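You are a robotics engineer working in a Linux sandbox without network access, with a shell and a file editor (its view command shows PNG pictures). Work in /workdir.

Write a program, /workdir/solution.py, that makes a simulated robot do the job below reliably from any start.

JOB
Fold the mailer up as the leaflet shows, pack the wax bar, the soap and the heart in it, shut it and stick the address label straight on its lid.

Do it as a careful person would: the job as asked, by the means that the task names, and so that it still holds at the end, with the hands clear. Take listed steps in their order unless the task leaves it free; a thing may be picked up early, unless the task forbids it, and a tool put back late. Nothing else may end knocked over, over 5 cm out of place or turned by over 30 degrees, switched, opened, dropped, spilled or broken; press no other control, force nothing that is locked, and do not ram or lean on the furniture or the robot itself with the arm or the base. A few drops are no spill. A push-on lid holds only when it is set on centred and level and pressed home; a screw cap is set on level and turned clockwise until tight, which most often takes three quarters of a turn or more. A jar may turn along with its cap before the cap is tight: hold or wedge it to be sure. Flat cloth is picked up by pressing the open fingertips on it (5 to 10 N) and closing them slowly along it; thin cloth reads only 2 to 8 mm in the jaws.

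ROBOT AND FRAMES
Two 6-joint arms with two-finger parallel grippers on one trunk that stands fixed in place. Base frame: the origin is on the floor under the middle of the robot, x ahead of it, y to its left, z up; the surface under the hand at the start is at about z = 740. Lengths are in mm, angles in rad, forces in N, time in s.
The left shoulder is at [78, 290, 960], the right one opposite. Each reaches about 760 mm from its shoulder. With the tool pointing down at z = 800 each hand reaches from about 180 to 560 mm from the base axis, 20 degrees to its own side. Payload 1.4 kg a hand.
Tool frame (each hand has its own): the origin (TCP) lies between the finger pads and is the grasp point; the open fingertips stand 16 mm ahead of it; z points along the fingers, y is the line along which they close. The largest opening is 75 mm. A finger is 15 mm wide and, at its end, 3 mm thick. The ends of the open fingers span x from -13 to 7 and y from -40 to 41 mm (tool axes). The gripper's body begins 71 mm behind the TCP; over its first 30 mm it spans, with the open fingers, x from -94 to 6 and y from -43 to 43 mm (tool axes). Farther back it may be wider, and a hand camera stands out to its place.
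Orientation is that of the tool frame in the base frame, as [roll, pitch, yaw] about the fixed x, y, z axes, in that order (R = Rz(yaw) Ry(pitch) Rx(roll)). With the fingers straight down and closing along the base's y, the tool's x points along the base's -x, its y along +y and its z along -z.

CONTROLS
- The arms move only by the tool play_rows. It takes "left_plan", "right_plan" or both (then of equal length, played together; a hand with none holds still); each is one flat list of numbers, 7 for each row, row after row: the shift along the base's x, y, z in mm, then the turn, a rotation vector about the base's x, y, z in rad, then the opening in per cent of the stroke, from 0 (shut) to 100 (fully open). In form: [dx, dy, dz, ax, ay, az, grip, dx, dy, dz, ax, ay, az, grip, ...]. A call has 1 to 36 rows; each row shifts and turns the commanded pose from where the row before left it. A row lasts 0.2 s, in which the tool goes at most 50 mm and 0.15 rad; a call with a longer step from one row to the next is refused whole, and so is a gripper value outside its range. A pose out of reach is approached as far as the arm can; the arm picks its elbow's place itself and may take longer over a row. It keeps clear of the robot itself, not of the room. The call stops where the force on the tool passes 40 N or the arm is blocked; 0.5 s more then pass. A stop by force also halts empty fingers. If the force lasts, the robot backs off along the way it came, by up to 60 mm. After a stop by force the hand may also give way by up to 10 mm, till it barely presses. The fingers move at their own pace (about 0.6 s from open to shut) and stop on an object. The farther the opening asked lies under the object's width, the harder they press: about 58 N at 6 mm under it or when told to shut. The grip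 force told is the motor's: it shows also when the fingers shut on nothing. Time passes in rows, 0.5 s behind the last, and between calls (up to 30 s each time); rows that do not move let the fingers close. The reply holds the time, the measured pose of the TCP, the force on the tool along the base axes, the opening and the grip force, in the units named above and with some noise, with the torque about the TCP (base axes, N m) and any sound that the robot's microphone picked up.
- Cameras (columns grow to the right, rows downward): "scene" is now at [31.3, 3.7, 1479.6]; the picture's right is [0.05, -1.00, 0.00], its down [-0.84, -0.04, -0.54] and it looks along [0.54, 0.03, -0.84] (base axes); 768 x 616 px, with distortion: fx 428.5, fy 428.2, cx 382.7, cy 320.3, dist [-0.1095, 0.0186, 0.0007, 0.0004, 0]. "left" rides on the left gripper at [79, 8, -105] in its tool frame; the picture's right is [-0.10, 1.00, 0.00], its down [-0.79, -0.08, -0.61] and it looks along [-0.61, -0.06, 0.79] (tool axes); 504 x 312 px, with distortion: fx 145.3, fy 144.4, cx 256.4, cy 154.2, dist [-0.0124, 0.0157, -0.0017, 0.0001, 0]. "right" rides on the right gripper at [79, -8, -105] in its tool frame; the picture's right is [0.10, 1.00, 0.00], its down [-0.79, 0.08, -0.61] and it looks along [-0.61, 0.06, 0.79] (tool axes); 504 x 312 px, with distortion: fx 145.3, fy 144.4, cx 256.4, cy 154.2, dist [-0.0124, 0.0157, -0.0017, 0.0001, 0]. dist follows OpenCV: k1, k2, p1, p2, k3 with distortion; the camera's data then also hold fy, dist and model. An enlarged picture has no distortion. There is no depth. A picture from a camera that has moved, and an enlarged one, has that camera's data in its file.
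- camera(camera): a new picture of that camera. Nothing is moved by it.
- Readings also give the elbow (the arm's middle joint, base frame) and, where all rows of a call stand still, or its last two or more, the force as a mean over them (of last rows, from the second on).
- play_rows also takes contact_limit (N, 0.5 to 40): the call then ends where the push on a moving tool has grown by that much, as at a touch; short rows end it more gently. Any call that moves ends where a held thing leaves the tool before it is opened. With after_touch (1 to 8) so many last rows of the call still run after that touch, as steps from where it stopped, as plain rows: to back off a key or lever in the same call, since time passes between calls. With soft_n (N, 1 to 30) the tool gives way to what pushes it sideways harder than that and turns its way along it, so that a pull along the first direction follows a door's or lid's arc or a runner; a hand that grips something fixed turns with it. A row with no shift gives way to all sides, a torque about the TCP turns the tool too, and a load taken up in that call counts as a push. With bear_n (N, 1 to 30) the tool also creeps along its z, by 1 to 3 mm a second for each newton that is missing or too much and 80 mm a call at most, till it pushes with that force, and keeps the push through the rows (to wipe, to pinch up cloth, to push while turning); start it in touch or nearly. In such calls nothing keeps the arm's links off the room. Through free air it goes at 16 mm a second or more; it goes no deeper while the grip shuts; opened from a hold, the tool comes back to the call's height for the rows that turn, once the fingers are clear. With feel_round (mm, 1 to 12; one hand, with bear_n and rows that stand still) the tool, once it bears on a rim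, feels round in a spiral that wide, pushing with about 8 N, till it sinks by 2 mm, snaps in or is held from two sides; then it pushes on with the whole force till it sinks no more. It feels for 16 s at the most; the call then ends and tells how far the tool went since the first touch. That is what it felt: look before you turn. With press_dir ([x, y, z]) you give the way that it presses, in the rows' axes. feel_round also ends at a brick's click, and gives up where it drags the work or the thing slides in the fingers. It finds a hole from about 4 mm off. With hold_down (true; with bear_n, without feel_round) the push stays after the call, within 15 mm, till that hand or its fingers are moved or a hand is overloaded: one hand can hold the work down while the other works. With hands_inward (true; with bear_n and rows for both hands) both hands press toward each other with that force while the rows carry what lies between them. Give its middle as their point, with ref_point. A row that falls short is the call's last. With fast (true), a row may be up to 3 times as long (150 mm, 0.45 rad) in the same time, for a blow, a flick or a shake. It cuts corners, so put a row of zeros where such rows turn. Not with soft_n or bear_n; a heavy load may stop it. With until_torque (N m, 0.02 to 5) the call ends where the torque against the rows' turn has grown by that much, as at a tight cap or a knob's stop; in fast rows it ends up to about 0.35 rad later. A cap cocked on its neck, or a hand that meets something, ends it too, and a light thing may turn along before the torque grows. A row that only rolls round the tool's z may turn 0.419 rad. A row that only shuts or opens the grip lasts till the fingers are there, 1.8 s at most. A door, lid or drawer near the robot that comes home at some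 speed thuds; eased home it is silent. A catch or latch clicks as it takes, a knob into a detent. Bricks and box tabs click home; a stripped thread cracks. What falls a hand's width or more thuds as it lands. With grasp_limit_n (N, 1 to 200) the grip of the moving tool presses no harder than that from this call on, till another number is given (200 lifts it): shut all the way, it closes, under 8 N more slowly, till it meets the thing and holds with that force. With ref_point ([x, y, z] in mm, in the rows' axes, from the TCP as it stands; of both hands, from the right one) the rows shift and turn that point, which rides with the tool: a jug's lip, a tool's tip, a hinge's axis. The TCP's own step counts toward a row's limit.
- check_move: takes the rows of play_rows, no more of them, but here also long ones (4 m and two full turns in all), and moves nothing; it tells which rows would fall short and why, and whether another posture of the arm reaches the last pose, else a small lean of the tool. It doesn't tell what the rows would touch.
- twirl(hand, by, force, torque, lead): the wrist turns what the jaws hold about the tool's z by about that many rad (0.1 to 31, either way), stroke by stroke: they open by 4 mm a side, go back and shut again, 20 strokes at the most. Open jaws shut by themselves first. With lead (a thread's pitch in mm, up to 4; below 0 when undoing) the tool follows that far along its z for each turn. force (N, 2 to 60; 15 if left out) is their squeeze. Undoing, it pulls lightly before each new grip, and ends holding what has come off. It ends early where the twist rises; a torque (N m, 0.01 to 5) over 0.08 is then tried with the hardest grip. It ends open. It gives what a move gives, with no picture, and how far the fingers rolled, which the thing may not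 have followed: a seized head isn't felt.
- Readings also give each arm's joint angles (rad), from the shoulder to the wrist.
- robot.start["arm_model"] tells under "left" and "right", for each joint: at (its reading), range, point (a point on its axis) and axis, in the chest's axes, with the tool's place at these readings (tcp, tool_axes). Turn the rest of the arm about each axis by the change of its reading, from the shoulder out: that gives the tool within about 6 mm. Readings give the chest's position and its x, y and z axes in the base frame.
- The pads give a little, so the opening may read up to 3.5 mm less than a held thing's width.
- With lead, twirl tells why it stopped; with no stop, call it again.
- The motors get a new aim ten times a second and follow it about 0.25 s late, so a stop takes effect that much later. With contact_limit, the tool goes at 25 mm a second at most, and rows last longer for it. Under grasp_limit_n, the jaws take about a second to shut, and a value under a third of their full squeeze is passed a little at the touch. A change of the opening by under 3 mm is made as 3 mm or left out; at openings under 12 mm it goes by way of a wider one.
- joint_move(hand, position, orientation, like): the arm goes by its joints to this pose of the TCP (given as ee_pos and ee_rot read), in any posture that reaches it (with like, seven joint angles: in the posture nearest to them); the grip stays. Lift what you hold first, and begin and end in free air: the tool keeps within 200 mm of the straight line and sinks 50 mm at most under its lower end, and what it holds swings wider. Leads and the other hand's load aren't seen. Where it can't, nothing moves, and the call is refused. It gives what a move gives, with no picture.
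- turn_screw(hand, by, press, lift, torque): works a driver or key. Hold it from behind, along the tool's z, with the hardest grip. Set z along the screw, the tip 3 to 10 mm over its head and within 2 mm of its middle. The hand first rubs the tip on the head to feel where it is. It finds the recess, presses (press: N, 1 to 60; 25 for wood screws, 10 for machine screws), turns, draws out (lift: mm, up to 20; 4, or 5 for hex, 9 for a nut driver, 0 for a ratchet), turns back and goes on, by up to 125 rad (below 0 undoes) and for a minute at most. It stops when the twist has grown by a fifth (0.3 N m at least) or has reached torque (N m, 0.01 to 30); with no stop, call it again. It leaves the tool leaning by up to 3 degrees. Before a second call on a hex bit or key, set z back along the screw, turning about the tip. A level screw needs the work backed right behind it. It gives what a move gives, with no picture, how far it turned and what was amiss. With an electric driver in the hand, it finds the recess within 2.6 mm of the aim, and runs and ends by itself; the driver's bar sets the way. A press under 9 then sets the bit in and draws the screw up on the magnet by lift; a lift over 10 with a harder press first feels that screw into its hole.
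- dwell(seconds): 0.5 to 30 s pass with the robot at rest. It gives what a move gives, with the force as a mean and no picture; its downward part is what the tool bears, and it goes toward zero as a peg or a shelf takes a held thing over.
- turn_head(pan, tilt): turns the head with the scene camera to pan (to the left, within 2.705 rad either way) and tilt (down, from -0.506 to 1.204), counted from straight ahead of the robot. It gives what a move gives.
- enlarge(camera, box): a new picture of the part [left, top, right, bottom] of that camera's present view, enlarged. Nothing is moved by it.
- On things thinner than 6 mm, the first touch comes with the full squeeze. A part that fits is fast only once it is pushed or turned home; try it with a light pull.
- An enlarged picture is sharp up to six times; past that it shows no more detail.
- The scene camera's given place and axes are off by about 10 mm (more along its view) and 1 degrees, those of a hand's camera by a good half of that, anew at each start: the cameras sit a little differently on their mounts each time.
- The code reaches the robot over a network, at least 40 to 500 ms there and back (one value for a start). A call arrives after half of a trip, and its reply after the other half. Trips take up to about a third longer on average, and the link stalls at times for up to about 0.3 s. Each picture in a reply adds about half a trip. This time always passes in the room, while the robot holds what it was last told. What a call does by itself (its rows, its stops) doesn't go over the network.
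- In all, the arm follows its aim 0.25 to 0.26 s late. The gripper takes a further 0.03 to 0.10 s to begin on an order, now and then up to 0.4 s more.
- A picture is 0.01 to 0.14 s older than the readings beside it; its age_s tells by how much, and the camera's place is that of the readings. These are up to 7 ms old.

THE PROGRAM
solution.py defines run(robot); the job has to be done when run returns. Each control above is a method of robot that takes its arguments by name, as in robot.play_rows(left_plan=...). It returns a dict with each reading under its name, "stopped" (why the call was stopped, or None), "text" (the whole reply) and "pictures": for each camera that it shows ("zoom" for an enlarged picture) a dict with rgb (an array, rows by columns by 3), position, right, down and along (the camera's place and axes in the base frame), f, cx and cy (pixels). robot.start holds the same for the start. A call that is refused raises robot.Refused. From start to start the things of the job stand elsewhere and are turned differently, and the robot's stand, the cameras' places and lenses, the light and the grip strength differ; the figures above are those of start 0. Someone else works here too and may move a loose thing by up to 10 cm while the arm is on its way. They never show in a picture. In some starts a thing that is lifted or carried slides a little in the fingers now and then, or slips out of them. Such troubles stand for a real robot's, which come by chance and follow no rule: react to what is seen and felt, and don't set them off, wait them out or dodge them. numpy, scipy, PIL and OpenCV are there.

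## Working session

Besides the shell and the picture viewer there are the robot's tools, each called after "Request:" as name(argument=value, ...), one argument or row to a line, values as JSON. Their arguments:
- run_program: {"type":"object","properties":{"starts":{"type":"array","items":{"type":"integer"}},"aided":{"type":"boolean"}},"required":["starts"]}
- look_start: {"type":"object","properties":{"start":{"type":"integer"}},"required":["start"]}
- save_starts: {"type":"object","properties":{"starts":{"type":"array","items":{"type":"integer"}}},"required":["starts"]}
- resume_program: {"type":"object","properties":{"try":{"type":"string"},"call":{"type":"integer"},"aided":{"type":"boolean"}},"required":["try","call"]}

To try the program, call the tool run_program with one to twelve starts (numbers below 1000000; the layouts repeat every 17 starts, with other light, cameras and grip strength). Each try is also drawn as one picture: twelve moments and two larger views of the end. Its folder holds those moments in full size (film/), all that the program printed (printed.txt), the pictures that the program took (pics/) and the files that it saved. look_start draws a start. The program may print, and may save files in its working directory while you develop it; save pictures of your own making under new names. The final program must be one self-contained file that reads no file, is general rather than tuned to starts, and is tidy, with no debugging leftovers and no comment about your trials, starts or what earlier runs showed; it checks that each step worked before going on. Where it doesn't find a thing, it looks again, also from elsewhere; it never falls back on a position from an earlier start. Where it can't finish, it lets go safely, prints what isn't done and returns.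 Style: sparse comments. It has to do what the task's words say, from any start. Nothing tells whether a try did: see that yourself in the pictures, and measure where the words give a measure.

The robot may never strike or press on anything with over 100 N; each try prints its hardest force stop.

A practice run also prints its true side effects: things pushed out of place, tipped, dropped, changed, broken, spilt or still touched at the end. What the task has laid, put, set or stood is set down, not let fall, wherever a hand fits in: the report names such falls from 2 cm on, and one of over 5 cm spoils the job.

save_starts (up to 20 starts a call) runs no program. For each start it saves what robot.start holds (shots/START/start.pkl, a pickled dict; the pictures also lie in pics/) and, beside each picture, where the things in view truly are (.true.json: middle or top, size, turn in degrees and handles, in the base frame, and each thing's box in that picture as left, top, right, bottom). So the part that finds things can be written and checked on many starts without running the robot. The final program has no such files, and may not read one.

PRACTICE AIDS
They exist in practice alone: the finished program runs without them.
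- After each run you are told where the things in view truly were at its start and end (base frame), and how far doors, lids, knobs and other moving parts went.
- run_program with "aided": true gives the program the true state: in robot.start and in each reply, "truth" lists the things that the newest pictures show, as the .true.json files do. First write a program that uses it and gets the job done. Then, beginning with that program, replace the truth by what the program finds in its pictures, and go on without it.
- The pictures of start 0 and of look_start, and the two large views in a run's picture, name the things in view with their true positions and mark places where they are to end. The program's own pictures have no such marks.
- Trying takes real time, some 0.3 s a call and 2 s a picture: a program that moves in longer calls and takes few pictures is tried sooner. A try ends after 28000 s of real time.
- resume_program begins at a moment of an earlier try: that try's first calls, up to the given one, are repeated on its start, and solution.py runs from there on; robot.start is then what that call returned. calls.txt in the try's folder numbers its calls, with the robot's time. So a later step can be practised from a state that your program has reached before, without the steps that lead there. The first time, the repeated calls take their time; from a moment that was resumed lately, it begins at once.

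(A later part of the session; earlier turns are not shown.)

Request:
run_program(
  starts=[123,124,125,126,127,128,129,130,131,132,133,134],
  aided=false,
)

```text
start 123: the program ran to its end; ended at 1235 s after 560 calls; force stops 0; side effects: none; picture: runs/095_start123/film.png
truly, at the start (base frame, mm): mailer middle [386.0, -65.0, 741.0], turned -15.0 degrees; wax bar middle [228.0, 449.0, 748.0], turned -87.0 degrees; mailer inside top [387.0, -61.0, 743.0], turned -15.0 degrees; soap middle [506.0, 306.0, 748.0], turned 0.0 degrees; heart middle [272.0, 282.0, 748.0], turned 176.0 degrees; address label middle [385.0, -379.0, 815.0], turned -63.0 degrees; label feeder middle [422.0, -361.0, 777.0], turned -63.0 degrees; mailer left lid wing middle [325.0, 137.0, 741.0], turned to 0.0 degrees (shut 90.0, open 0.0); mailer left back ear middle [291.0, 51.0, 741.0], turned to 0.0 degrees (shut 90.0, open 0.0); mailer lid middle [431.0, 108.0, 741.0], turned to -0.0 degrees (shut 90.0, open 0.0); mailer tuck flap middle [453.0, 191.0, 741.0], turned to -0.0 degrees (shut 90.0, open 0.0); mailer back wall middle [409.0, 23.0, 741.0], turned to -0.0 degrees (shut 90.0, open 0.0); mailer left wall top middle [227.0, -24.0, 741.0], turned to 0.0 degrees (shut 90.0, open 0.0); mailer left outer wall middle [261.0, -33.0, 741.0], turned to -0.0 degrees (shut 90.0, open 0.0); mailer left inner wall middle [194.0, -15.0, 741.0], turned to 0.0 degrees (shut 90.0, open 0.0); mailer front wall middle [364.0, -153.0, 741.0], turned to 0.0 degrees (shut 90.0, open 0.0)
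truly, at the end (base frame, mm): mailer middle [430.0, 45.0, 741.0], turned -59.0 degrees; mailer inside top [433.0, 47.0, 743.0], turned -59.0 degrees; soap middle [463.0, 0.0, 751.0], turned 36.0 degrees; address label middle [444.0, 29.0, 804.0], turned -59.0 degrees; label feeder middle [422.0, -361.0, 777.0], turned -63.0 degrees; mailer left wall top middle [381.0, 127.0, 804.0], turned to 91.7 degrees (shut 90.0, open 0.0); mailer left outer wall middle [380.0, 130.0, 773.0], turned to 89.6 degrees (shut 90.0, open 0.0); mailer left inner wall middle [383.0, 124.0, 773.0], turned to 87.6 degrees (shut 90.0, open 0.0); mailer left lid wing middle [386.0, 121.0, 779.0], turned to 89.0 degrees (shut 90.0, open 0.0); mailer left front ear middle [353.0, 110.0, 772.0], turned to 89.5 degrees (shut 90.0, open 0.0)
truly, parts that move: mailer left lid wing turns from 90 (shut) to 0 (open) degrees: 0 at the start, 0 to 150.5 on the way, 89 at the end; mailer left back ear turns from 90 (shut) to 0 (open) degrees: 0 at the start, -29.3 to 160.7 on the way, 89.5 at the end; mailer lid turns from 90 (shut) to 0 (open) degrees: -0 at the start, -3.6 to 91.2 on the way, 91.1 at the end; mailer tuck flap turns from 90 (shut) to 0 (open) degrees: -0 at the start, -1.1 to 122.9 on the way, 88.5 at the end; mailer back wall turns from 90 (shut) to 0 (open) degrees: -0 at the start, -0 to 147.4 on the way, 91.2 at the end; mailer left wall top turns from 90 (shut) to 0 (open) degrees: 0 at the start, 0 to 96.4 on the way, 91.7 at the end; mailer left outer wall turns from 90 (shut) to 0 (open) degrees: -0 at the start, -0 to 90.6 on the way, 89.6 at the end; mailer left inner wall turns from 90 (shut) to 0 (open) degrees: 0 at the start, 0 to 107.6 on the way, 87.6 at the end
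Trouble: the back wall doesn't stay up
The mailer is folded, packed, shut and labelled.

start 124: the program ran to its end; ended at 1495 s after 601 calls; force stops 0; side effects: none; picture: runs/095_start124/film.png
truly, at the start (base frame, mm): mailer middle [488.0, -163.0, 741.0], turned -131.0 degrees; wax bar middle [506.0, 145.0, 748.0], turned 171.0 degrees; mailer inside top [491.0, -166.0, 743.0], turned -131.0 degrees; soap middle [401.0, 175.0, 748.0], turned 46.0 degrees; heart middle [485.0, 307.0, 748.0], turned 180.0 degrees; address label middle [353.0, -499.0, 815.0], turned -85.0 degrees; mailer right front ear middle [341.0, -196.0, 741.0], turned to -0.0 degrees (shut 90.0, open 0.0); mailer right outer wall middle [403.0, -261.0, 741.0], turned to -0.0 degrees (shut 90.0, open 0.0); mailer right wall top middle [380.0, -287.0, 741.0], turned to 0.0 degrees (shut 90.0, open 0.0); mailer right inner wall middle [357.0, -313.0, 741.0], turned to 0.0 degrees (shut 90.0, open 0.0); mailer front wall middle [420.0, -104.0, 741.0], turned to 0.0 degrees (shut 90.0, open 0.0); mailer right back ear middle [476.0, -313.0, 741.0], turned to 0.0 degrees (shut 90.0, open 0.0); mailer back wall middle [556.0, -222.0, 741.0], turned to -0.0 degrees (shut 90.0, open 0.0); label feeder middle [394.0, -495.0, 777.0], turned -85.0 degrees; mailer left front ear middle [500.0, -13.0, 741.0], turned to -0.0 degrees (shut 90.0, open 0.0); mailer right lid wing middle [552.0, -364.0, 741.0], turned to 0.0 degrees (shut 90.0, open 0.0)
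truly, at the end (base frame, mm): mailer middle [427.0, 54.0, 741.0], turned -59.0 degrees; wax bar middle [405.0, 96.0, 751.0], turned -152.0 degrees; mailer inside top [430.0, 56.0, 743.0], turned -59.0 degrees; address label middle [442.0, 39.0, 804.0], turned -59.0 degrees; label feeder middle [394.0, -495.0, 777.0], turned -85.0 degrees; mailer left wall top middle [377.0, 135.0, 804.0], turned to 90.6 degrees (shut 90.0, open 0.0); mailer left outer wall middle [376.0, 138.0, 773.0], turned to 89.6 degrees (shut 90.0, open 0.0); mailer left back ear middle [405.0, 152.0, 771.0], turned to 89.5 degrees (shut 90.0, open 0.0); mailer left inner wall middle [379.0, 132.0, 773.0], turned to 88.7 degrees (shut 90.0, open 0.0); mailer left lid wing middle [382.0, 129.0, 779.0], turned to 89.1 degrees (shut 90.0, open 0.0); mailer left front ear middle [349.0, 118.0, 772.0], turned to 89.5 degrees (shut 90.0, open 0.0)
truly, parts that move: mailer right front ear turns from 90 (shut) to 0 (open) degrees: -0 at the start, -1.5 to 160.3 on the way, 89.5 at the end; mailer right outer wall turns from 90 (shut) to 0 (open) degrees: -0 at the start, -0 to 90.4 on the way, 89.6 at the end; mailer right wall top turns from 90 (shut) to 0 (open) degrees: 0 at the start, 0 to 99.6 on the way, 91.5 at the end; mailer right inner wall turns from 90 (shut) to 0 (open) degrees: 0 at the start, 0 to 107.8 on the way, 87.8 at the end; mailer front wall turns from 90 (shut) to 0 (open) degrees: 0 at the start, 0 to 135 on the way, 89.2 at the end; mailer right back ear turns from 90 (shut) to 0 (open) degrees: 0 at the start, -15.6 to 153.3 on the way, 89.5 at the end; mailer back wall turns from 90 (shut) to 0 (open) degrees: -0 at the start, -0 to 148.5 on the way, 91.1 at the end;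 mailer left front ear turns from 90 (shut) to 0 (open) degrees: -0 at the start, -1.5 to 168.3 on the way, 89.5 at the end
The mailer is folded, packed, shut and labelled.

start 125: the program ran to its end; ended at 1173 s after 573 calls; force stops 0; side effects: none; picture: runs/095_start125/film.png
truly, at the start (base frame, mm): mailer middle [511.0, -165.0, 741.0], turned -28.0 degrees; wax bar middle [430.0, 254.0, 748.0], turned -119.0 degrees; mailer inside top [512.0, -161.0, 743.0], turned -28.0 degrees; soap middle [452.0, 426.0, 748.0], turned 150.0 degrees; heart middle [585.0, 244.0, 748.0], turned 115.0 degrees; address label middle [503.0, -386.0, 815.0], turned -93.0 degrees; mailer left lid wing middle [497.0, 46.0, 741.0], turned to 0.0 degrees (shut 90.0, open 0.0); label feeder middle [544.0, -389.0, 777.0], turned -93.0 degrees; mailer left back ear middle [445.0, -29.0, 741.0], turned to 0.0 degrees (shut 90.0, open 0.0); mailer left inner wall middle [334.0, -72.0, 741.0], turned to 0.0 degrees (shut 90.0, open 0.0); mailer left wall top middle [365.0, -88.0, 741.0], turned to 0.0 degrees (shut 90.0, open 0.0); mailer left outer wall middle [396.0, -104.0, 741.0], turned to -0.0 degrees (shut 90.0, open 0.0); mailer tuck flap middle [634.0, 70.0, 741.0], turned to -0.0 degrees (shut 90.0, open 0.0); mailer lid middle [594.0, -6.0, 741.0], turned to -0.0 degrees (shut 90.0, open 0.0); mailer front wall middle [469.0, -244.0, 741.0], turned to 0.0 degrees (shut 90.0, open 0.0); mailer right front ear middle [576.0, -300.0, 741.0], turned to -0.0 degrees (shut 90.0, open 0.0)
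truly, at the end (base frame, mm): mailer middle [426.0, 39.0, 741.0], turned -60.0 degrees; mailer inside top [429.0, 41.0, 743.0], turned -60.0 degrees; heart middle [436.0, 47.0, 751.0], turned 120.0 degrees; address label middle [440.0, 21.0, 804.0], turned -61.0 degrees; label feeder middle [544.0, -389.0, 777.0], turned -93.0 degrees; mailer left wall top middle [379.0, 122.0, 804.0], turned to 90.6 degrees (shut 90.0, open 0.0); mailer left outer wall middle [377.0, 125.0, 773.0], turned to 89.6 degrees (shut 90.0, open 0.0); mailer left back ear middle [407.0, 138.0, 771.0], turned to 89.5 degrees (shut 90.0, open 0.0); mailer left inner wall middle [381.0, 119.0, 773.0], turned to 88.8 degrees (shut 90.0, open 0.0); mailer left lid wing middle [383.0, 115.0, 779.0], turned to 89.1 degrees (shut 90.0, open 0.0); mailer left front ear middle [350.0, 106.0, 772.0], turned to 89.5 degrees (shut 90.0, open 0.0)
truly, parts that move: mailer left lid wing turns from 90 (shut) to 0 (open) degrees: 0 at the start, 0 to 150.6 on the way, 89.1 at the end; mailer left back ear turns from 90 (shut) to 0 (open) degrees: 0 at the start, -37.2 to 157.6 on the way, 89.5 at the end; mailer left inner wall turns from 90 (shut) to 0 (open) degrees: 0 at the start, 0 to 110 on the way, 88.8 at the end; mailer left wall top turns from 90 (shut) to 0 (open) degrees: 0 at the start, 0 to 98.5 on the way, 90.6 at the end; mailer left outer wall turns from 90 (shut) to 0 (open) degrees: -0 at the start, -0 to 90.6 on the way, 89.6 at the end; mailer tuck flap turns from 90 (shut) to 0 (open) degrees: -0 at the start, -0.6 to 121 on the way, 88.5 at the end; mailer lid turns from 90 (shut) to 0 (open) degrees: -0 at the start, -3.6 to 91.2 on the way, 91.1 at the end; mailer front wall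 turns from 90 (shut) to 0 (open) degrees: 0 at the start, 0 to 136.4 on the way, 89.2 at the end
The mailer is folded, packed, shut and labelled.

start 126: the program ran to its end; ended at 1188 s after 570 calls; force stops 0; side effects: none; picture: runs/095_start126/film.png
truly, at the start (base frame, mm): mailer middle [342.0, -128.0, 741.0], turned -85.0 degrees; wax bar middle [244.0, 293.0, 748.0], turned -137.0 degrees; mailer inside top [346.0, -127.0, 743.0], turned -85.0 degrees; soap middle [425.0, 130.0, 748.0], turned -104.0 degrees; heart middle [386.0, 315.0, 748.0], turned 47.0 degrees; address label middle [440.0, -376.0, 815.0], turned -116.0 degrees; mailer right outer wall middle [353.0, -257.0, 741.0], turned to -0.0 degrees (shut 90.0, open 0.0); mailer back wall middle [433.0, -120.0, 741.0], turned to -0.0 degrees (shut 90.0, open 0.0); mailer right back ear middle [441.0, -241.0, 741.0], turned to 0.0 degrees (shut 90.0, open 0.0); mailer right wall top middle [355.0, -292.0, 741.0], turned to 0.0 degrees (shut 90.0, open 0.0); mailer front wall middle [252.0, -135.0, 741.0], turned to 0.0 degrees (shut 90.0, open 0.0); mailer right front ear middle [263.0, -255.0, 741.0], turned to -0.0 degrees (shut 90.0, open 0.0); mailer left inner wall middle [327.0, 71.0, 741.0], turned to 0.0 degrees (shut 90.0, open 0.0); mailer right inner wall middle [358.0, -326.0, 741.0], turned to 0.0 degrees (shut 90.0, open 0.0); mailer left wall top middle [329.0, 37.0, 741.0], turned to 0.0 degrees (shut 90.0, open 0.0); mailer lid middle [521.0, -113.0, 741.0], turned to -0.0 degrees (shut 90.0, open 0.0)
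truly, at the end (base frame, mm): mailer middle [428.0, 32.0, 741.0], turned -63.0 degrees; mailer inside top [431.0, 34.0, 743.0], turned -63.0 degrees; soap middle [454.0, -12.0, 751.0], turned 30.0 degrees; address label middle [443.0, 15.0, 804.0], turned -64.0 degrees; label feeder middle [477.0, -394.0, 777.0], turned -116.0 degrees; mailer left wall top middle [384.0, 117.0, 804.0], turned to 91.1 degrees (shut 90.0, open 0.0); mailer left outer wall middle [383.0, 120.0, 773.0], turned to 89.6 degrees (shut 90.0, open 0.0); mailer left back ear middle [413.0, 131.0, 771.0], turned to 89.5 degrees (shut 90.0, open 0.0); mailer left inner wall middle [386.0, 113.0, 773.0], turned to 88.3 degrees (shut 90.0, open 0.0); mailer left lid wing middle [388.0, 110.0, 779.0], turned to 89.1 degrees (shut 90.0, open 0.0); mailer left front ear middle [355.0, 101.0, 772.0], turned to 89.5 degrees (shut 90.0, open 0.0)
truly, parts that move: mailer right outer wall turns from 90 (shut) to 0 (open) degrees: -0 at the start, -0 to 90.4 on the way, 89.6 at the end; mailer back wall turns from 90 (shut) to 0 (open) degrees: -0 at the start, -0 to 149.2 on the way, 91.2 at the end; mailer right back ear turns from 90 (shut) to 0 (open) degrees: 0 at the start, -16.3 to 154.9 on the way, 89.5 at the end; mailer right wall top turns from 90 (shut) to 0 (open) degrees: 0 at the start, 0 to 99.7 on the way, 92.7 at the end; mailer front wall turns from 90 (shut) to 0 (open) degrees: 0 at the start, 0 to 135.6 on the way, 89.2 at the end; mailer right front ear turns from 90 (shut) to 0 (open) degrees: -0 at the start, -2.3 to 161.2 on the way, 89.5 at the end; mailer left inner wall turns from 90 (shut) to 0 (open) degrees: 0 at the start, 0 to 108 on the way, 88.3 at the end; mailer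 right inner wall turns from 90 (shut) to 0 (open) degrees: 0 at the start, 0 to 107.6 on the way, 86.7 at the end
The mailer is folded, packed, shut and labelled.

start 127: the program ran to its end; ended at 1217 s after 589 calls; force stops 0; side effects: none; picture: runs/095_start127/film.png
truly, at the start (base frame, mm): mailer middle [425.0, 112.0, 741.0], turned 169.0 degrees; wax bar middle [229.0, 258.0, 748.0], turned 154.0 degrees; mailer inside top [424.0, 108.0, 743.0], turned 169.0 degrees; soap middle [326.0, 401.0, 748.0], turned 155.0 degrees; heart middle [485.0, 354.0, 748.0], turned 171.0 degrees; address label middle [312.0, -362.0, 815.0], turned -90.0 degrees; mailer right lid wing middle [282.0, -44.0, 741.0], turned to 0.0 degrees (shut 90.0, open 0.0); mailer right back ear middle [289.0, 47.0, 741.0], turned to 0.0 degrees (shut 90.0, open 0.0); mailer lid middle [391.0, -64.0, 741.0], turned to -0.0 degrees (shut 90.0, open 0.0); mailer back wall middle [408.0, 23.0, 741.0], turned to -0.0 degrees (shut 90.0, open 0.0); mailer right front ear middle [323.0, 222.0, 741.0], turned to -0.0 degrees (shut 90.0, open 0.0); mailer right outer wall middle [298.0, 137.0, 741.0], turned to -0.0 degrees (shut 90.0, open 0.0); mailer right wall top middle [263.0, 143.0, 741.0], turned to 0.0 degrees (shut 90.0, open 0.0); mailer tuck flap middle [375.0, -148.0, 741.0], turned to -0.0 degrees (shut 90.0, open 0.0); mailer right inner wall middle [230.0, 150.0, 741.0], turned to 0.0 degrees (shut 90.0, open 0.0); mailer front wall middle [442.0, 200.0, 741.0], turned to 0.0 degrees (shut 90.0, open 0.0)
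truly, at the end (base frame, mm): mailer middle [425.0, 51.0, 741.0], turned -59.0 degrees; mailer inside top [428.0, 53.0, 743.0], turned -59.0 degrees; heart middle [436.0, 58.0, 751.0], turned 119.0 degrees; address label middle [438.0, 33.0, 804.0], turned -59.0 degrees; label feeder middle [353.0, -361.0, 777.0], turned -90.0 degrees; mailer left wall top middle [375.0, 132.0, 804.0], turned to 90.7 degrees (shut 90.0, open 0.0); mailer left outer wall middle [373.0, 135.0, 773.0], turned to 89.6 degrees (shut 90.0, open 0.0); mailer left back ear middle [403.0, 149.0, 771.0], turned to 89.5 degrees (shut 90.0, open 0.0); mailer left inner wall middle [377.0, 129.0, 773.0], turned to 88.6 degrees (shut 90.0, open 0.0); mailer left lid wing middle [380.0, 126.0, 779.0], turned to 89.1 degrees (shut 90.0, open 0.0); mailer left front ear middle [347.0, 115.0, 772.0], turned to 89.5 degrees (shut 90.0, open 0.0)
truly, parts that move: mailer right lid wing turns from 90 (shut) to 0 (open) degrees: 0 at the start, 0 to 148.1 on the way, 89 at the end; mailer right back ear turns from 90 (shut) to 0 (open) degrees: 0 at the start, -50.7 to 158.4 on the way, 89.5 at the end; mailer lid turns from 90 (shut) to 0 (open) degrees: -0 at the start, -7.3 to 91.2 on the way, 91.2 at the end; mailer back wall turns from 90 (shut) to 0 (open) degrees: -0 at the start, -0 to 152.8 on the way, 91.1 at the end; mailer right front ear turns from 90 (shut) to 0 (open) degrees: -0 at the start, -2.6 to 162.2 on the way, 89.5 at the end; mailer right outer wall turns from 90 (shut) to 0 (open) degrees: -0 at the start, -0 to 90.5 on the way, 89.6 at the end; mailer right wall top turns from 90 (shut) to 0 (open) degrees: 0 at the start, 0 to 99.5 on the way, 92 at the end; mailer tuck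 flap turns from 90 (shut) to 0 (open) degrees: -0 at the start, -1 to 115.4 on the way, 88.4 at the end
The mailer is folded, packed, shut and labelled.

start 128: the program ran to its end; ended at 1141 s after 546 calls; force stops 0; side effects: none; picture: runs/095_start128/film.png
truly, at the start (base frame, mm): mailer middle [396.0, -49.0, 741.0], turned -78.0 degrees; wax bar middle [411.0, 388.0, 748.0], turned -70.0 degrees; mailer inside top [400.0, -48.0, 743.0], turned -78.0 degrees; soap middle [561.0, 380.0, 748.0], turned -51.0 degrees; heart middle [442.0, 232.0, 748.0], turned -10.0 degrees; address label middle [577.0, -362.0, 815.0], turned -81.0 degrees; mailer left inner wall middle [354.0, 146.0, 741.0], turned to 0.0 degrees (shut 90.0, open 0.0); mailer left wall top middle [361.0, 113.0, 741.0], turned to 0.0 degrees (shut 90.0, open 0.0); mailer left outer wall middle [368.0, 79.0, 741.0], turned to -0.0 degrees (shut 90.0, open 0.0); mailer left front ear middle [283.0, 51.0, 741.0], turned to -0.0 degrees (shut 90.0, open 0.0); mailer right inner wall middle [437.0, -243.0, 741.0], turned to 0.0 degrees (shut 90.0, open 0.0); mailer right front ear middle [334.0, -186.0, 741.0], turned to -0.0 degrees (shut 90.0, open 0.0); mailer left back ear middle [458.0, 89.0, 741.0], turned to 0.0 degrees (shut 90.0, open 0.0); mailer right wall top middle [430.0, -210.0, 741.0], turned to 0.0 degrees (shut 90.0, open 0.0); mailer right outer wall middle [423.0, -176.0, 741.0], turned to -0.0 degrees (shut 90.0, open 0.0); mailer left lid wing middle [549.0, 97.0, 741.0], turned to 0.0 degrees (shut 90.0, open 0.0)
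truly, at the end (base frame, mm): mailer middle [428.0, 44.0, 741.0], turned -61.0 degrees; mailer inside top [432.0, 46.0, 743.0], turned -61.0 degrees; soap middle [450.0, -10.0, 751.0], turned 24.0 degrees; heart middle [440.0, 48.0, 751.0], turned 118.0 degrees; address label middle [442.0, 26.0, 804.0], turned -61.0 degrees; mailer left wall top middle [382.0, 127.0, 804.0], turned to 91.0 degrees (shut 90.0, open 0.0); mailer left outer wall middle [380.0, 129.0, 773.0], turned to 89.6 degrees (shut 90.0, open 0.0); mailer left back ear middle [410.0, 142.0, 771.0], turned to 89.5 degrees (shut 90.0, open 0.0); mailer left inner wall middle [383.0, 123.0, 773.0], turned to 88.3 degrees (shut 90.0, open 0.0); mailer left lid wing middle [386.0, 120.0, 779.0], turned to 89.1 degrees (shut 90.0, open 0.0); mailer left front ear middle [353.0, 110.0, 772.0], turned to 89.5 degrees (shut 90.0, open 0.0); label feeder middle [617.0, -355.0, 777.0], turned -81.0 degrees
truly, parts that move: mailer left inner wall turns from 90 (shut) to 0 (open) degrees: 0 at the start, 0 to 108.3 on the way, 88.3 at the end; mailer left wall top turns from 90 (shut) to 0 (open) degrees: 0 at the start, -0.1 to 97.9 on the way, 91 at the end; mailer left outer wall turns from 90 (shut) to 0 (open) degrees: -0 at the start, -0 to 90.6 on the way, 89.6 at the end; mailer left front ear turns from 90 (shut) to 0 (open) degrees: -0 at the start, -0 to 165.4 on the way, 89.5 at the end; mailer right inner wall turns from 90 (shut) to 0 (open) degrees: 0 at the start, 0 to 105.1 on the way, 86.9 at the end; mailer right front ear turns from 90 (shut) to 0 (open) degrees: -0 at the start, -0 to 160.7 on the way, 89.5 at the end; mailer left back ear turns from 90 (shut) to 0 (open) degrees: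 0 at the start, -39.1 to 158.6 on the way, 89.5 at the end; mailer right wall top turns from 90 (shut) to 0 (open) degrees: 0 at the start, 0 to 99.5 on the way, 92.5 at the end
The mailer is folded, packed, shut and labelled.

start 129: the program ran to its end; ended at 1197 s after 560 calls; force stops 0; side effects: none; picture: runs/095_start129/film.png
truly, at the start (base frame, mm): mailer middle [456.0, -146.0, 741.0], turned 42.0 degrees; wax bar middle [503.0, 406.0, 748.0], turned -159.0 degrees; mailer inside top [453.0, -143.0, 743.0], turned 42.0 degrees; soap middle [525.0, 119.0, 748.0], turned -34.0 degrees; heart middle [564.0, 238.0, 748.0], turned -161.0 degrees; address label middle [437.0, -408.0, 815.0], turned -79.0 degrees; mailer left back ear middle [306.0, -160.0, 741.0], turned to 0.0 degrees (shut 90.0, open 0.0); mailer left lid wing middle [254.0, -85.0, 741.0], turned to 0.0 degrees (shut 90.0, open 0.0); mailer left outer wall middle [359.0, -233.0, 741.0], turned to -0.0 degrees (shut 90.0, open 0.0); mailer back wall middle [396.0, -78.0, 741.0], turned to -0.0 degrees (shut 90.0, open 0.0); mailer left wall top middle [333.0, -256.0, 741.0], turned to 0.0 degrees (shut 90.0, open 0.0); mailer lid middle [337.0, -12.0, 741.0], turned to -0.0 degrees (shut 90.0, open 0.0); mailer left inner wall middle [307.0, -279.0, 741.0], turned to 0.0 degrees (shut 90.0, open 0.0); mailer left front ear middle [425.0, -293.0, 741.0], turned to -0.0 degrees (shut 90.0, open 0.0); mailer tuck flap middle [280.0, 52.0, 741.0], turned to -0.0 degrees (shut 90.0, open 0.0); mailer front wall middle [516.0, -213.0, 741.0], turned to 0.0 degrees (shut 90.0, open 0.0)
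truly, at the end (base frame, mm): mailer middle [409.0, 43.0, 741.0], turned -60.0 degrees; mailer inside top [412.0, 45.0, 743.0], turned -60.0 degrees; soap middle [440.0, 0.0, 751.0], turned 34.0 degrees; heart middle [401.0, 41.0, 751.0], turned -61.0 degrees; address label middle [422.0, 30.0, 804.0], turned -61.0 degrees; label feeder middle [477.0, -400.0, 777.0], turned -79.0 degrees; mailer left wall top middle [361.0, 126.0, 804.0], turned to 90.7 degrees (shut 90.0, open 0.0); mailer left outer wall middle [360.0, 129.0, 773.0], turned to 89.6 degrees (shut 90.0, open 0.0); mailer left back ear middle [389.0, 142.0, 771.0], turned to 89.5 degrees (shut 90.0, open 0.0); mailer left inner wall middle [363.0, 123.0, 773.0], turned to 88.6 degrees (shut 90.0, open 0.0); mailer left lid wing middle [366.0, 120.0, 779.0], turned to 89.1 degrees (shut 90.0, open 0.0); mailer left front ear middle [333.0, 109.0, 772.0], turned to 89.5 degrees (shut 90.0, open 0.0)
truly, parts that move: mailer left back ear turns from 90 (shut) to 0 (open) degrees: 0 at the start, -52.1 to 155.9 on the way, 89.5 at the end; mailer left lid wing turns from 90 (shut) to 0 (open) degrees: 0 at the start, 0 to 150.3 on the way, 89.1 at the end; mailer left outer wall turns from 90 (shut) to 0 (open) degrees: -0 at the start, -0 to 90.6 on the way, 89.6 at the end; mailer back wall turns from 90 (shut) to 0 (open) degrees: -0 at the start, -0 to 153.2 on the way, 91.1 at the end; mailer left wall top turns from 90 (shut) to 0 (open) degrees: 0 at the start, 0 to 98 on the way, 90.7 at the end; mailer lid turns from 90 (shut) to 0 (open) degrees: -0 at the start, -7.5 to 91.2 on the way, 91.2 at the end; mailer left inner wall turns from 90 (shut) to 0 (open) degrees: 0 at the start, 0 to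 105.2 on the way, 88.6 at the end; mailer left front ear turns from 90 (shut) to 0 (open) degrees: -0 at the start, -4.1 to 165 on the way, 89.5 at the end
The mailer is folded, packed, shut and labelled.

start 130: the program ran to its end; ended at 1227 s after 559 calls; force stops 0; side effects: none; picture: runs/095_start130/film.png
truly, at the start (base frame, mm): mailer middle [442.0, -164.0, 741.0], turned -46.0 degrees; wax bar middle [390.0, 103.0, 748.0], turned -86.0 degrees; mailer inside top [445.0, -162.0, 743.0], turned -46.0 degrees; soap middle [401.0, 226.0, 748.0], turned -3.0 degrees; heart middle [596.0, 194.0, 748.0], turned 133.0 degrees; address label middle [353.0, -448.0, 815.0], turned -78.0 degrees; mailer front wall middle [377.0, -227.0, 741.0], turned to 0.0 degrees (shut 90.0, open 0.0); mailer left front ear middle [294.0, -138.0, 741.0], turned to -0.0 degrees (shut 90.0, open 0.0); mailer left outer wall middle [352.0, -70.0, 741.0], turned to -0.0 degrees (shut 90.0, open 0.0); mailer left wall top middle [328.0, -45.0, 741.0], turned to 0.0 degrees (shut 90.0, open 0.0); mailer right front ear middle [461.0, -314.0, 741.0], turned to -0.0 degrees (shut 90.0, open 0.0); mailer left inner wall middle [304.0, -20.0, 741.0], turned to 0.0 degrees (shut 90.0, open 0.0); mailer back wall middle [508.0, -102.0, 741.0], turned to -0.0 degrees (shut 90.0, open 0.0); mailer left back ear middle [423.0, -15.0, 741.0], turned to 0.0 degrees (shut 90.0, open 0.0); mailer right outer wall middle [532.0, -258.0, 741.0], turned to -0.0 degrees (shut 90.0, open 0.0); label feeder middle [393.0, -439.0, 777.0], turned -78.0 degrees
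truly, at the end (base frame, mm): mailer middle [422.0, 61.0, 741.0], turned -58.0 degrees; wax bar middle [392.0, 108.0, 751.0], turned 30.0 degrees; mailer inside top [426.0, 63.0, 743.0], turned -58.0 degrees; soap middle [450.0, 14.0, 751.0], turned 33.0 degrees; heart middle [435.0, 71.0, 751.0], turned 122.0 degrees; address label middle [436.0, 45.0, 804.0], turned -58.0 degrees; label feeder middle [393.0, -439.0, 777.0], turned -78.0 degrees; mailer left wall top middle [372.0, 142.0, 804.0], turned to 91.6 degrees (shut 90.0, open 0.0); mailer left outer wall middle [370.0, 145.0, 773.0], turned to 89.6 degrees (shut 90.0, open 0.0); mailer left back ear middle [399.0, 159.0, 771.0], turned to 89.5 degrees (shut 90.0, open 0.0); mailer left inner wall middle [374.0, 139.0, 773.0], turned to 87.7 degrees (shut 90.0, open 0.0); mailer left lid wing middle [377.0, 136.0, 779.0], turned to 89.1 degrees (shut 90.0, open 0.0); mailer left front ear middle [344.0, 124.0, 772.0], turned to 89.5 degrees (shut 90.0, open 0.0)
truly, parts that move: mailer front wall turns from 90 (shut) to 0 (open) degrees: 0 at the start, 0 to 135.8 on the way, 89.2 at the end; mailer left front ear turns from 90 (shut) to 0 (open) degrees: -0 at the start, -2.6 to 169.7 on the way, 89.5 at the end; mailer left outer wall turns from 90 (shut) to 0 (open) degrees: -0 at the start, -0 to 90.8 on the way, 89.6 at the end; mailer left wall top turns from 90 (shut) to 0 (open) degrees: 0 at the start, 0 to 91.9 on the way, 91.6 at the end; mailer right front ear turns from 90 (shut) to 0 (open) degrees: -0 at the start, -2.6 to 162.1 on the way, 89.5 at the end; mailer left inner wall turns from 90 (shut) to 0 (open) degrees: 0 at the start, 0 to 103.5 on the way, 87.7 at the end; mailer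 back wall turns from 90 (shut) to 0 (open) degrees: -0 at the start, -0 to 150.5 on the way, 91.1 at the end; mailer left back ear turns from 90 (shut) to 0 (open) degrees: 0 at the start, -42 to 159.3 on the way, 89.5 at the end
The mailer is folded, packed, shut and labelled.

start 131: the program ran to its end; ended at 1144 s after 541 calls; force stops 0; side effects: none; picture: runs/095_start131/film.png
truly, at the start (base frame, mm): mailer middle [423.0, 71.0, 741.0], turned -116.0 degrees; wax bar middle [403.0, 400.0, 748.0], turned 97.0 degrees; mailer inside top [426.0, 70.0, 743.0], turned -116.0 degrees; soap middle [519.0, 449.0, 748.0], turned 68.0 degrees; heart middle [590.0, 315.0, 748.0], turned -78.0 degrees; address label middle [387.0, -350.0, 815.0], turned -126.0 degrees; mailer right front ear middle [290.0, 1.0, 741.0], turned to -0.0 degrees (shut 90.0, open 0.0); mailer right inner wall middle [337.0, -108.0, 741.0], turned to 0.0 degrees (shut 90.0, open 0.0); mailer right wall top middle [351.0, -77.0, 741.0], turned to 0.0 degrees (shut 90.0, open 0.0); mailer right outer wall middle [367.0, -46.0, 741.0], turned to -0.0 degrees (shut 90.0, open 0.0); mailer right back ear middle [451.0, -76.0, 741.0], turned to 0.0 degrees (shut 90.0, open 0.0); mailer front wall middle [341.0, 111.0, 741.0], turned to 0.0 degrees (shut 90.0, open 0.0); mailer left front ear middle [395.0, 219.0, 741.0], turned to -0.0 degrees (shut 90.0, open 0.0); mailer back wall middle [505.0, 32.0, 741.0], turned to -0.0 degrees (shut 90.0, open 0.0); mailer right lid wing middle [537.0, -106.0, 741.0], turned to 0.0 degrees (shut 90.0, open 0.0); mailer left outer wall middle [479.0, 189.0, 741.0], turned to -0.0 degrees (shut 90.0, open 0.0)
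truly, at the end (base frame, mm): mailer middle [418.0, 42.0, 741.0], turned -61.0 degrees; mailer inside top [422.0, 44.0, 743.0], turned -61.0 degrees; soap middle [446.0, -7.0, 751.0], turned 28.0 degrees; heart middle [415.0, 40.0, 751.0], turned -60.0 degrees; address label middle [432.0, 23.0, 804.0], turned -61.0 degrees; label feeder middle [420.0, -373.0, 777.0], turned -126.0 degrees; mailer left wall top middle [372.0, 125.0, 804.0], turned to 90.8 degrees (shut 90.0, open 0.0); mailer left outer wall middle [370.0, 128.0, 773.0], turned to 89.6 degrees (shut 90.0, open 0.0); mailer left back ear middle [400.0, 141.0, 771.0], turned to 89.5 degrees (shut 90.0, open 0.0); mailer left inner wall middle [374.0, 122.0, 773.0], turned to 88.6 degrees (shut 90.0, open 0.0); mailer left lid wing middle [376.0, 118.0, 779.0], turned to 89.1 degrees (shut 90.0, open 0.0); mailer left front ear middle [343.0, 109.0, 772.0], turned to 89.5 degrees (shut 90.0, open 0.0)
truly, parts that move: mailer right front ear turns from 90 (shut) to 0 (open) degrees: -0 at the start, -4.2 to 163.1 on the way, 89.5 at the end; mailer right inner wall turns from 90 (shut) to 0 (open) degrees: 0 at the start, 0 to 105.6 on the way, 86.8 at the end; mailer right wall top turns from 90 (shut) to 0 (open) degrees: 0 at the start, 0 to 99.4 on the way, 92.5 at the end; mailer right outer wall turns from 90 (shut) to 0 (open) degrees: -0 at the start, -0 to 90.5 on the way, 89.6 at the end; mailer right back ear turns from 90 (shut) to 0 (open) degrees: 0 at the start, -22.1 to 159.6 on the way, 89.5 at the end; mailer front wall turns from 90 (shut) to 0 (open) degrees: 0 at the start, 0 to 136.7 on the way, 89.3 at the end; mailer left front ear turns from 90 (shut) to 0 (open) degrees: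 -0 at the start, -4.2 to 166.3 on the way, 89.5 at the end; mailer back wall turns from 90 (shut) to 0 (open) degrees: -0 at the start, -0 to 152 on the way, 91.1 at the end
The mailer is folded, packed, shut and labelled.

start 132: the program ran to its end; ended at 1262 s after 585 calls; force stops 0; side effects: none; picture: runs/095_start132/film.png
truly, at the start (base frame, mm): mailer middle [370.0, -96.0, 741.0], turned -71.0 degrees; wax bar middle [414.0, 265.0, 748.0], turned -58.0 degrees; mailer inside top [374.0, -95.0, 743.0], turned -71.0 degrees; soap middle [477.0, 155.0, 748.0], turned 21.0 degrees; heart middle [550.0, 289.0, 748.0], turned 126.0 degrees; address label middle [563.0, -370.0, 815.0], turned -72.0 degrees; mailer right front ear middle [325.0, -239.0, 741.0], turned to -0.0 degrees (shut 90.0, open 0.0); mailer right inner wall middle [434.0, -284.0, 741.0], turned to 0.0 degrees (shut 90.0, open 0.0); mailer right wall top middle [423.0, -252.0, 741.0], turned to 0.0 degrees (shut 90.0, open 0.0); mailer right outer wall middle [412.0, -219.0, 741.0], turned to -0.0 degrees (shut 90.0, open 0.0); label feeder middle [602.0, -358.0, 777.0], turned -72.0 degrees; mailer front wall middle [285.0, -125.0, 741.0], turned to 0.0 degrees (shut 90.0, open 0.0)
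truly, at the end (base frame, mm): mailer middle [416.0, 43.0, 741.0], turned -59.0 degrees; wax bar middle [392.0, 89.0, 751.0], turned 29.0 degrees; mailer inside top [419.0, 45.0, 743.0], turned -59.0 degrees; soap middle [446.0, -1.0, 751.0], turned 34.0 degrees; heart middle [429.0, 49.0, 751.0], turned 121.0 degrees; address label middle [428.0, 25.0, 804.0], turned -59.0 degrees; mailer left wall top middle [368.0, 125.0, 804.0], turned to 90.7 degrees (shut 90.0, open 0.0); mailer left outer wall middle [366.0, 128.0, 773.0], turned to 89.6 degrees (shut 90.0, open 0.0); mailer left back ear middle [395.0, 141.0, 771.0], turned to 89.5 degrees (shut 90.0, open 0.0); mailer left inner wall middle [370.0, 122.0, 773.0], turned to 88.6 degrees (shut 90.0, open 0.0); mailer left lid wing middle [372.0, 119.0, 779.0], turned to 89.1 degrees (shut 90.0, open 0.0); mailer left front ear middle [339.0, 108.0, 772.0], turned to 89.5 degrees (shut 90.0, open 0.0); label feeder middle [602.0, -358.0, 777.0], turned -72.0 degrees
truly, parts that move: mailer right front ear turns from 90 (shut) to 0 (open) degrees: -0 at the start, -4.2 to 162.1 on the way, 89.5 at the end; mailer right inner wall turns from 90 (shut) to 0 (open) degrees: 0 at the start, 0 to 108.8 on the way, 88.2 at the end; mailer right wall top turns from 90 (shut) to 0 (open) degrees: 0 at the start, 0 to 99.6 on the way, 91.1 at the end; mailer right outer wall turns from 90 (shut) to 0 (open) degrees: -0 at the start, -0 to 90.4 on the way, 89.6 at the end; mailer front wall turns from 90 (shut) to 0 (open) degrees: 0 at the start, 0 to 136.7 on the way, 89.2 at the end; mailer left inner wall turns from 90 (shut) to 0 (open) degrees: 0 at the start, 0 to 110.9 on the way, 88.6 at the end; mailer right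 back ear turns from 90 (shut) to 0 (open) degrees: 0 at the start, -16.7 to 155.2 on the way, 89.5 at the end; mailer back wall turns from 90 (shut) to 0 (open) degrees: -0 at the start, -0 to 149 on the way, 91.2 at the end
Trouble: the back wall doesn't stay up
The mailer is folded, packed, shut and labelled.

start 133: the program ran to its end; ended at 1153 s after 559 calls; force stops 0; side effects: none; picture: runs/095_start133/film.png
truly, at the start (base frame, mm): mailer middle [510.0, -172.0, 741.0], turned 26.0 degrees; wax bar middle [442.0, 260.0, 748.0], turned -36.0 degrees; mailer inside top [508.0, -168.0, 743.0], turned 26.0 degrees; soap middle [588.0, 295.0, 748.0], turned -150.0 degrees; heart middle [567.0, 209.0, 748.0], turned -13.0 degrees; address label middle [600.0, -397.0, 815.0], turned -56.0 degrees; mailer left front ear middle [441.0, -306.0, 741.0], turned to -0.0 degrees (shut 90.0, open 0.0); mailer left inner wall middle [331.0, -260.0, 741.0], turned to 0.0 degrees (shut 90.0, open 0.0); mailer left wall top middle [362.0, -245.0, 741.0], turned to 0.0 degrees (shut 90.0, open 0.0); mailer left outer wall middle [394.0, -229.0, 741.0], turned to -0.0 degrees (shut 90.0, open 0.0); label feeder middle [635.0, -374.0, 777.0], turned -56.0 degrees; mailer front wall middle [550.0, -253.0, 741.0], turned to 0.0 degrees (shut 90.0, open 0.0); mailer left back ear middle [362.0, -145.0, 741.0], turned to 0.0 degrees (shut 90.0, open 0.0)
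truly, at the end (base frame, mm): mailer middle [421.0, 39.0, 741.0], turned -61.0 degrees; wax bar middle [402.0, 91.0, 751.0], turned 24.0 degrees; mailer inside top [424.0, 41.0, 743.0], turned -61.0 degrees; soap middle [447.0, -10.0, 751.0], turned -150.0 degrees; heart middle [414.0, 36.0, 751.0], turned -63.0 degrees; address label middle [435.0, 24.0, 804.0], turned -62.0 degrees; mailer left wall top middle [375.0, 122.0, 804.0], turned to 90.8 degrees (shut 90.0, open 0.0); mailer left outer wall middle [374.0, 125.0, 773.0], turned to 89.6 degrees (shut 90.0, open 0.0); mailer left back ear middle [403.0, 138.0, 771.0], turned to 89.5 degrees (shut 90.0, open 0.0); mailer left inner wall middle [377.0, 119.0, 773.0], turned to 88.6 degrees (shut 90.0, open 0.0); mailer left lid wing middle [379.0, 116.0, 779.0], turned to 89.1 degrees (shut 90.0, open 0.0); mailer left front ear middle [346.0, 107.0, 772.0], turned to 89.5 degrees (shut 90.0, open 0.0)
truly, parts that move: mailer left front ear turns from 90 (shut) to 0 (open) degrees: -0 at the start, -0 to 166.7 on the way, 89.5 at the end; mailer left inner wall turns from 90 (shut) to 0 (open) degrees: 0 at the start, 0 to 108 on the way, 88.6 at the end; mailer left wall top turns from 90 (shut) to 0 (open) degrees: 0 at the start, 0 to 98.8 on the way, 90.8 at the end; mailer left outer wall turns from 90 (shut) to 0 (open) degrees: -0 at the start, -0 to 90.6 on the way, 89.6 at the end; mailer front wall turns from 90 (shut) to 0 (open) degrees: 0 at the start, 0 to 132.8 on the way, 89.3 at the end; mailer left back ear turns from 90 (shut) to 0 (open) degrees: 0 at the start, -43.8 to 155.5 on the way, 89.5 at the end; mailer lid turns from 90 (shut) to 0 (open) degrees: -0 at the start, -4.4 to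 91.2 on the way, 91.2 at the end; mailer back wall turns from 90 (shut) to 0 (open) degrees: -0 at the start, -0 to 151 on the way, 91.1 at the end
The mailer is folded, packed, shut and labelled.

start 134: the program ran to its end; ended at 1347 s after 559 calls; force stops 0; side effects: none; picture: runs/095_start134/film.png
truly, at the start (base frame, mm): mailer middle [478.0, -89.0, 741.0], turned -35.0 degrees; wax bar middle [375.0, 274.0, 748.0], turned 34.0 degrees; mailer inside top [481.0, -86.0, 743.0], turned -35.0 degrees; soap middle [558.0, 378.0, 748.0], turned 45.0 degrees; heart middle [648.0, 253.0, 748.0], turned 164.0 degrees; address label middle [412.0, -371.0, 815.0], turned -126.0 degrees; mailer left front ear middle [328.0, -92.0, 741.0], turned to -0.0 degrees (shut 90.0, open 0.0); mailer left wall top middle [344.0, 6.0, 741.0], turned to -0.0 degrees (shut 90.0, open 0.0); mailer left inner wall middle [316.0, 26.0, 741.0], turned to 0.0 degrees (shut 90.0, open 0.0); mailer left outer wall middle [372.0, -14.0, 741.0], turned to 0.0 degrees (shut 90.0, open 0.0); mailer front wall middle [426.0, -163.0, 741.0], turned to 0.0 degrees (shut 90.0, open 0.0); mailer left back ear middle [431.0, 54.0, 741.0], turned to 0.0 degrees (shut 90.0, open 0.0); mailer left lid wing middle [492.0, 122.0, 741.0], turned to 0.0 degrees (shut 90.0, open 0.0); mailer back wall middle [531.0, -15.0, 741.0], turned to -0.0 degrees (shut 90.0, open 0.0); mailer right front ear middle [526.0, -232.0, 741.0], turned to -0.0 degrees (shut 90.0, open 0.0); mailer right outer wall middle [584.0, -164.0, 741.0], turned to 0.0 degrees (shut 90.0, open 0.0)
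truly, at the end (base frame, mm): mailer middle [605.0, 71.0, 741.0], turned -94.0 degrees; wax bar middle [602.0, 121.0, 751.0], turned -3.0 degrees; mailer inside top [609.0, 71.0, 743.0], turned -94.0 degrees; soap middle [593.0, 10.0, 751.0], turned -3.0 degrees; heart middle [610.0, 70.0, 751.0], turned 84.0 degrees; address label middle [412.0, -371.0, 815.0], turned -126.0 degrees; label feeder middle [446.0, -394.0, 777.0], turned -126.0 degrees
truly, parts that move: mailer left front ear turns from 90 (shut) to 0 (open) degrees: -0 at the start, -2.3 to 164.6 on the way, 89.5 at the end; mailer left wall top turns from 90 (shut) to 0 (open) degrees: -0 at the start, -0 to 98.3 on the way, 90.7 at the end; mailer left inner wall turns from 90 (shut) to 0 (open) degrees: 0 at the start, 0 to 104.8 on the way, 88.6 at the end; mailer left outer wall turns from 90 (shut) to 0 (open) degrees: 0 at the start, 0 to 90.6 on the way, 89.6 at the end; mailer front wall turns from 90 (shut) to 0 (open) degrees: 0 at the start, 0 to 135.6 on the way, 90.6 at the end; mailer left back ear turns from 90 (shut) to 0 (open) degrees: 0 at the start, -47.8 to 159 on the way, 89.5 at the end; mailer left lid wing turns from 90 (shut) to 0 (open) degrees: 0 at the start, 0 to 150.8 on the way, 88.1 at the end; mailer back wall turns from 90 (shut) to 0 (open) degrees: -0 at the start, -0 to 152 on the way, 91 at the end
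Trouble: the lid doesn't stay shut
Trouble: the lid doesn't stay shut
Trouble: the lid doesn't stay shut
Trouble: an arm was held up on its way
Stopped, as it failed again and again. Not done: shutting the lid, sticking the label on, checking the label
```

View /workdir/runs/095_start134/film.png

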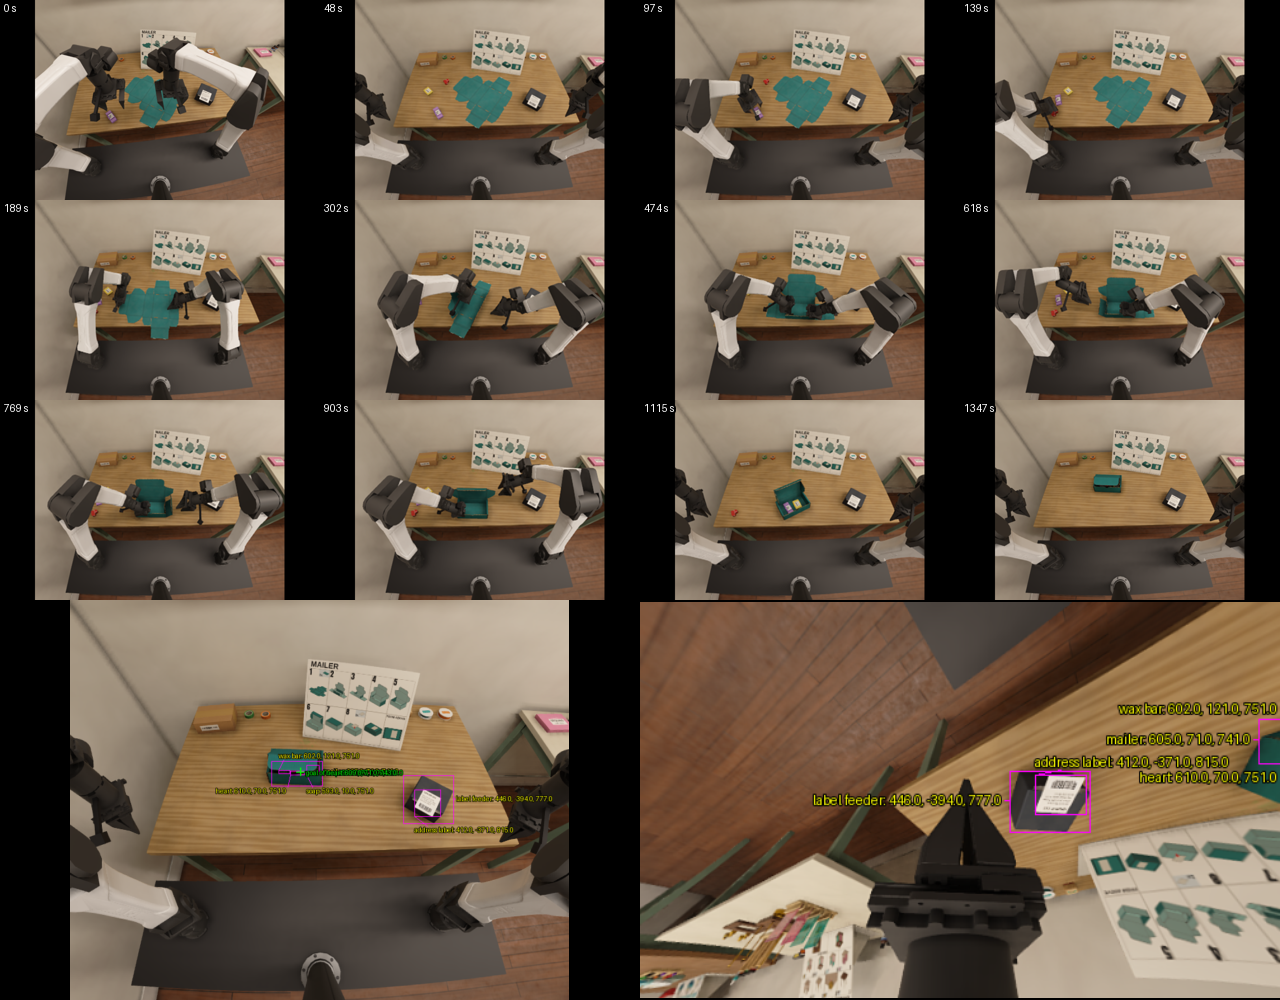

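```bash
cd /workdir && cp solution.py /tmp/solution_095.py && ls runs/095_start134 && ls runs/095_start134/pics | tail -40 && tail -75 runs/095_start134/calls.txt | cut -c1-220
```

```text
calls.txt
film
film.png
pics
printed.txt
solution.py
533_zoom.json
533_zoom.png
534_zoom.json
534_zoom.png
535_zoom.json
535_zoom.png
537_zoom.json
537_zoom.png
543_zoom.json
543_zoom.png
551_zoom.json
551_zoom.png
552_zoom.json
552_zoom.png
554_zoom.json
554_zoom.png
565_zoom.json
565_zoom.png
567_zoom.json
567_zoom.png
568_zoom.json
568_zoom.png
570_zoom.json
570_zoom.png
582_zoom.json
582_zoom.png
584_zoom.json
584_zoom.png
585_zoom.json
585_zoom.png
587_zoom.json
587_zoom.png
598_zoom.json
598_zoom.png
600_zoom.json
600_zoom.png
601_zoom.json
601_zoom.png
604_zoom.json
604_zoom.png
485 1153.3 s play_rows
486 1155.0 s play_rows
487 1157.1 s play_rows
488 1157.4 s enlarge
489 1164.5 s play_rows
490 1166.3 s play_rows
491 1168.0 s play_rows
492 1169.3 s play_rows
493 1173.4 s play_rows
494 1176.3 s play_rows
495 1176.8 s enlarge
496 1178.4 s enlarge
497 1182.0 s play_rows
498 1182.4 s enlarge
499 1186.9 s play_rows
500 1189.7 s play_rows
501 1194.2 s play_rows
502 1197.6 s play_rows
503 1200.1 s play_rows
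504 1201.4 s play_rows
505 1202.6 s play_rows
506 1206.5 s dwell
507 1208.9 s play_rows
508 1212.3 s play_rows
509 1212.7 s enlarge
510 1217.9 s play_rows
511 1218.3 s enlarge
512 1220.3 s enlarge
513 1225.8 s play_rows
514 1226.2 s enlarge
515 1229.9 s play_rows
516 1232.6 s play_rows
517 1234.8 s play_rows
518 1238.2 s play_rows
519 1240.8 s play_rows
520 1242.0 s play_rows
521 1243.3 s play_rows
522 1247.2 s dwell
523 1249.7 s play_rows
524 1252.6 s play_rows
525 1253.0 s enlarge
526 1257.7 s play_rows
527 1258.1 s enlarge
528 1260.1 s enlarge
529 1267.5 s play_rows
530 1267.9 s enlarge
531 1271.8 s play_rows
532 1274.4 s play_rows
533 1276.6 s play_rows
534 1279.5 s play_rows
535 1282.0 s play_rows
536 1283.3 s play_rows
537 1284.6 s play_rows
538 1288.5 s dwell
539 1291.0 s play_rows
540 1293.8 s play_rows
541 1294.1 s enlarge
542 1298.9 s play_rows
543 1299.3 s enlarge
544 1301.1 s enlarge
545 1307.5 s play_rows
546 1307.9 s enlarge
547 1312.4 s play_rows
548 1315.1 s play_rows
549 1317.2 s play_rows
550 1320.2 s play_rows
551 1322.7 s play_rows
552 1324.0 s play_rows
553 1325.2 s play_rows
554 1329.1 s dwell
555 1331.8 s play_rows
556 1336.7 s play_rows
557 1339.0 s play_rows
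558 1345.8 s play_rows
559 1347.0 s joint_move
```

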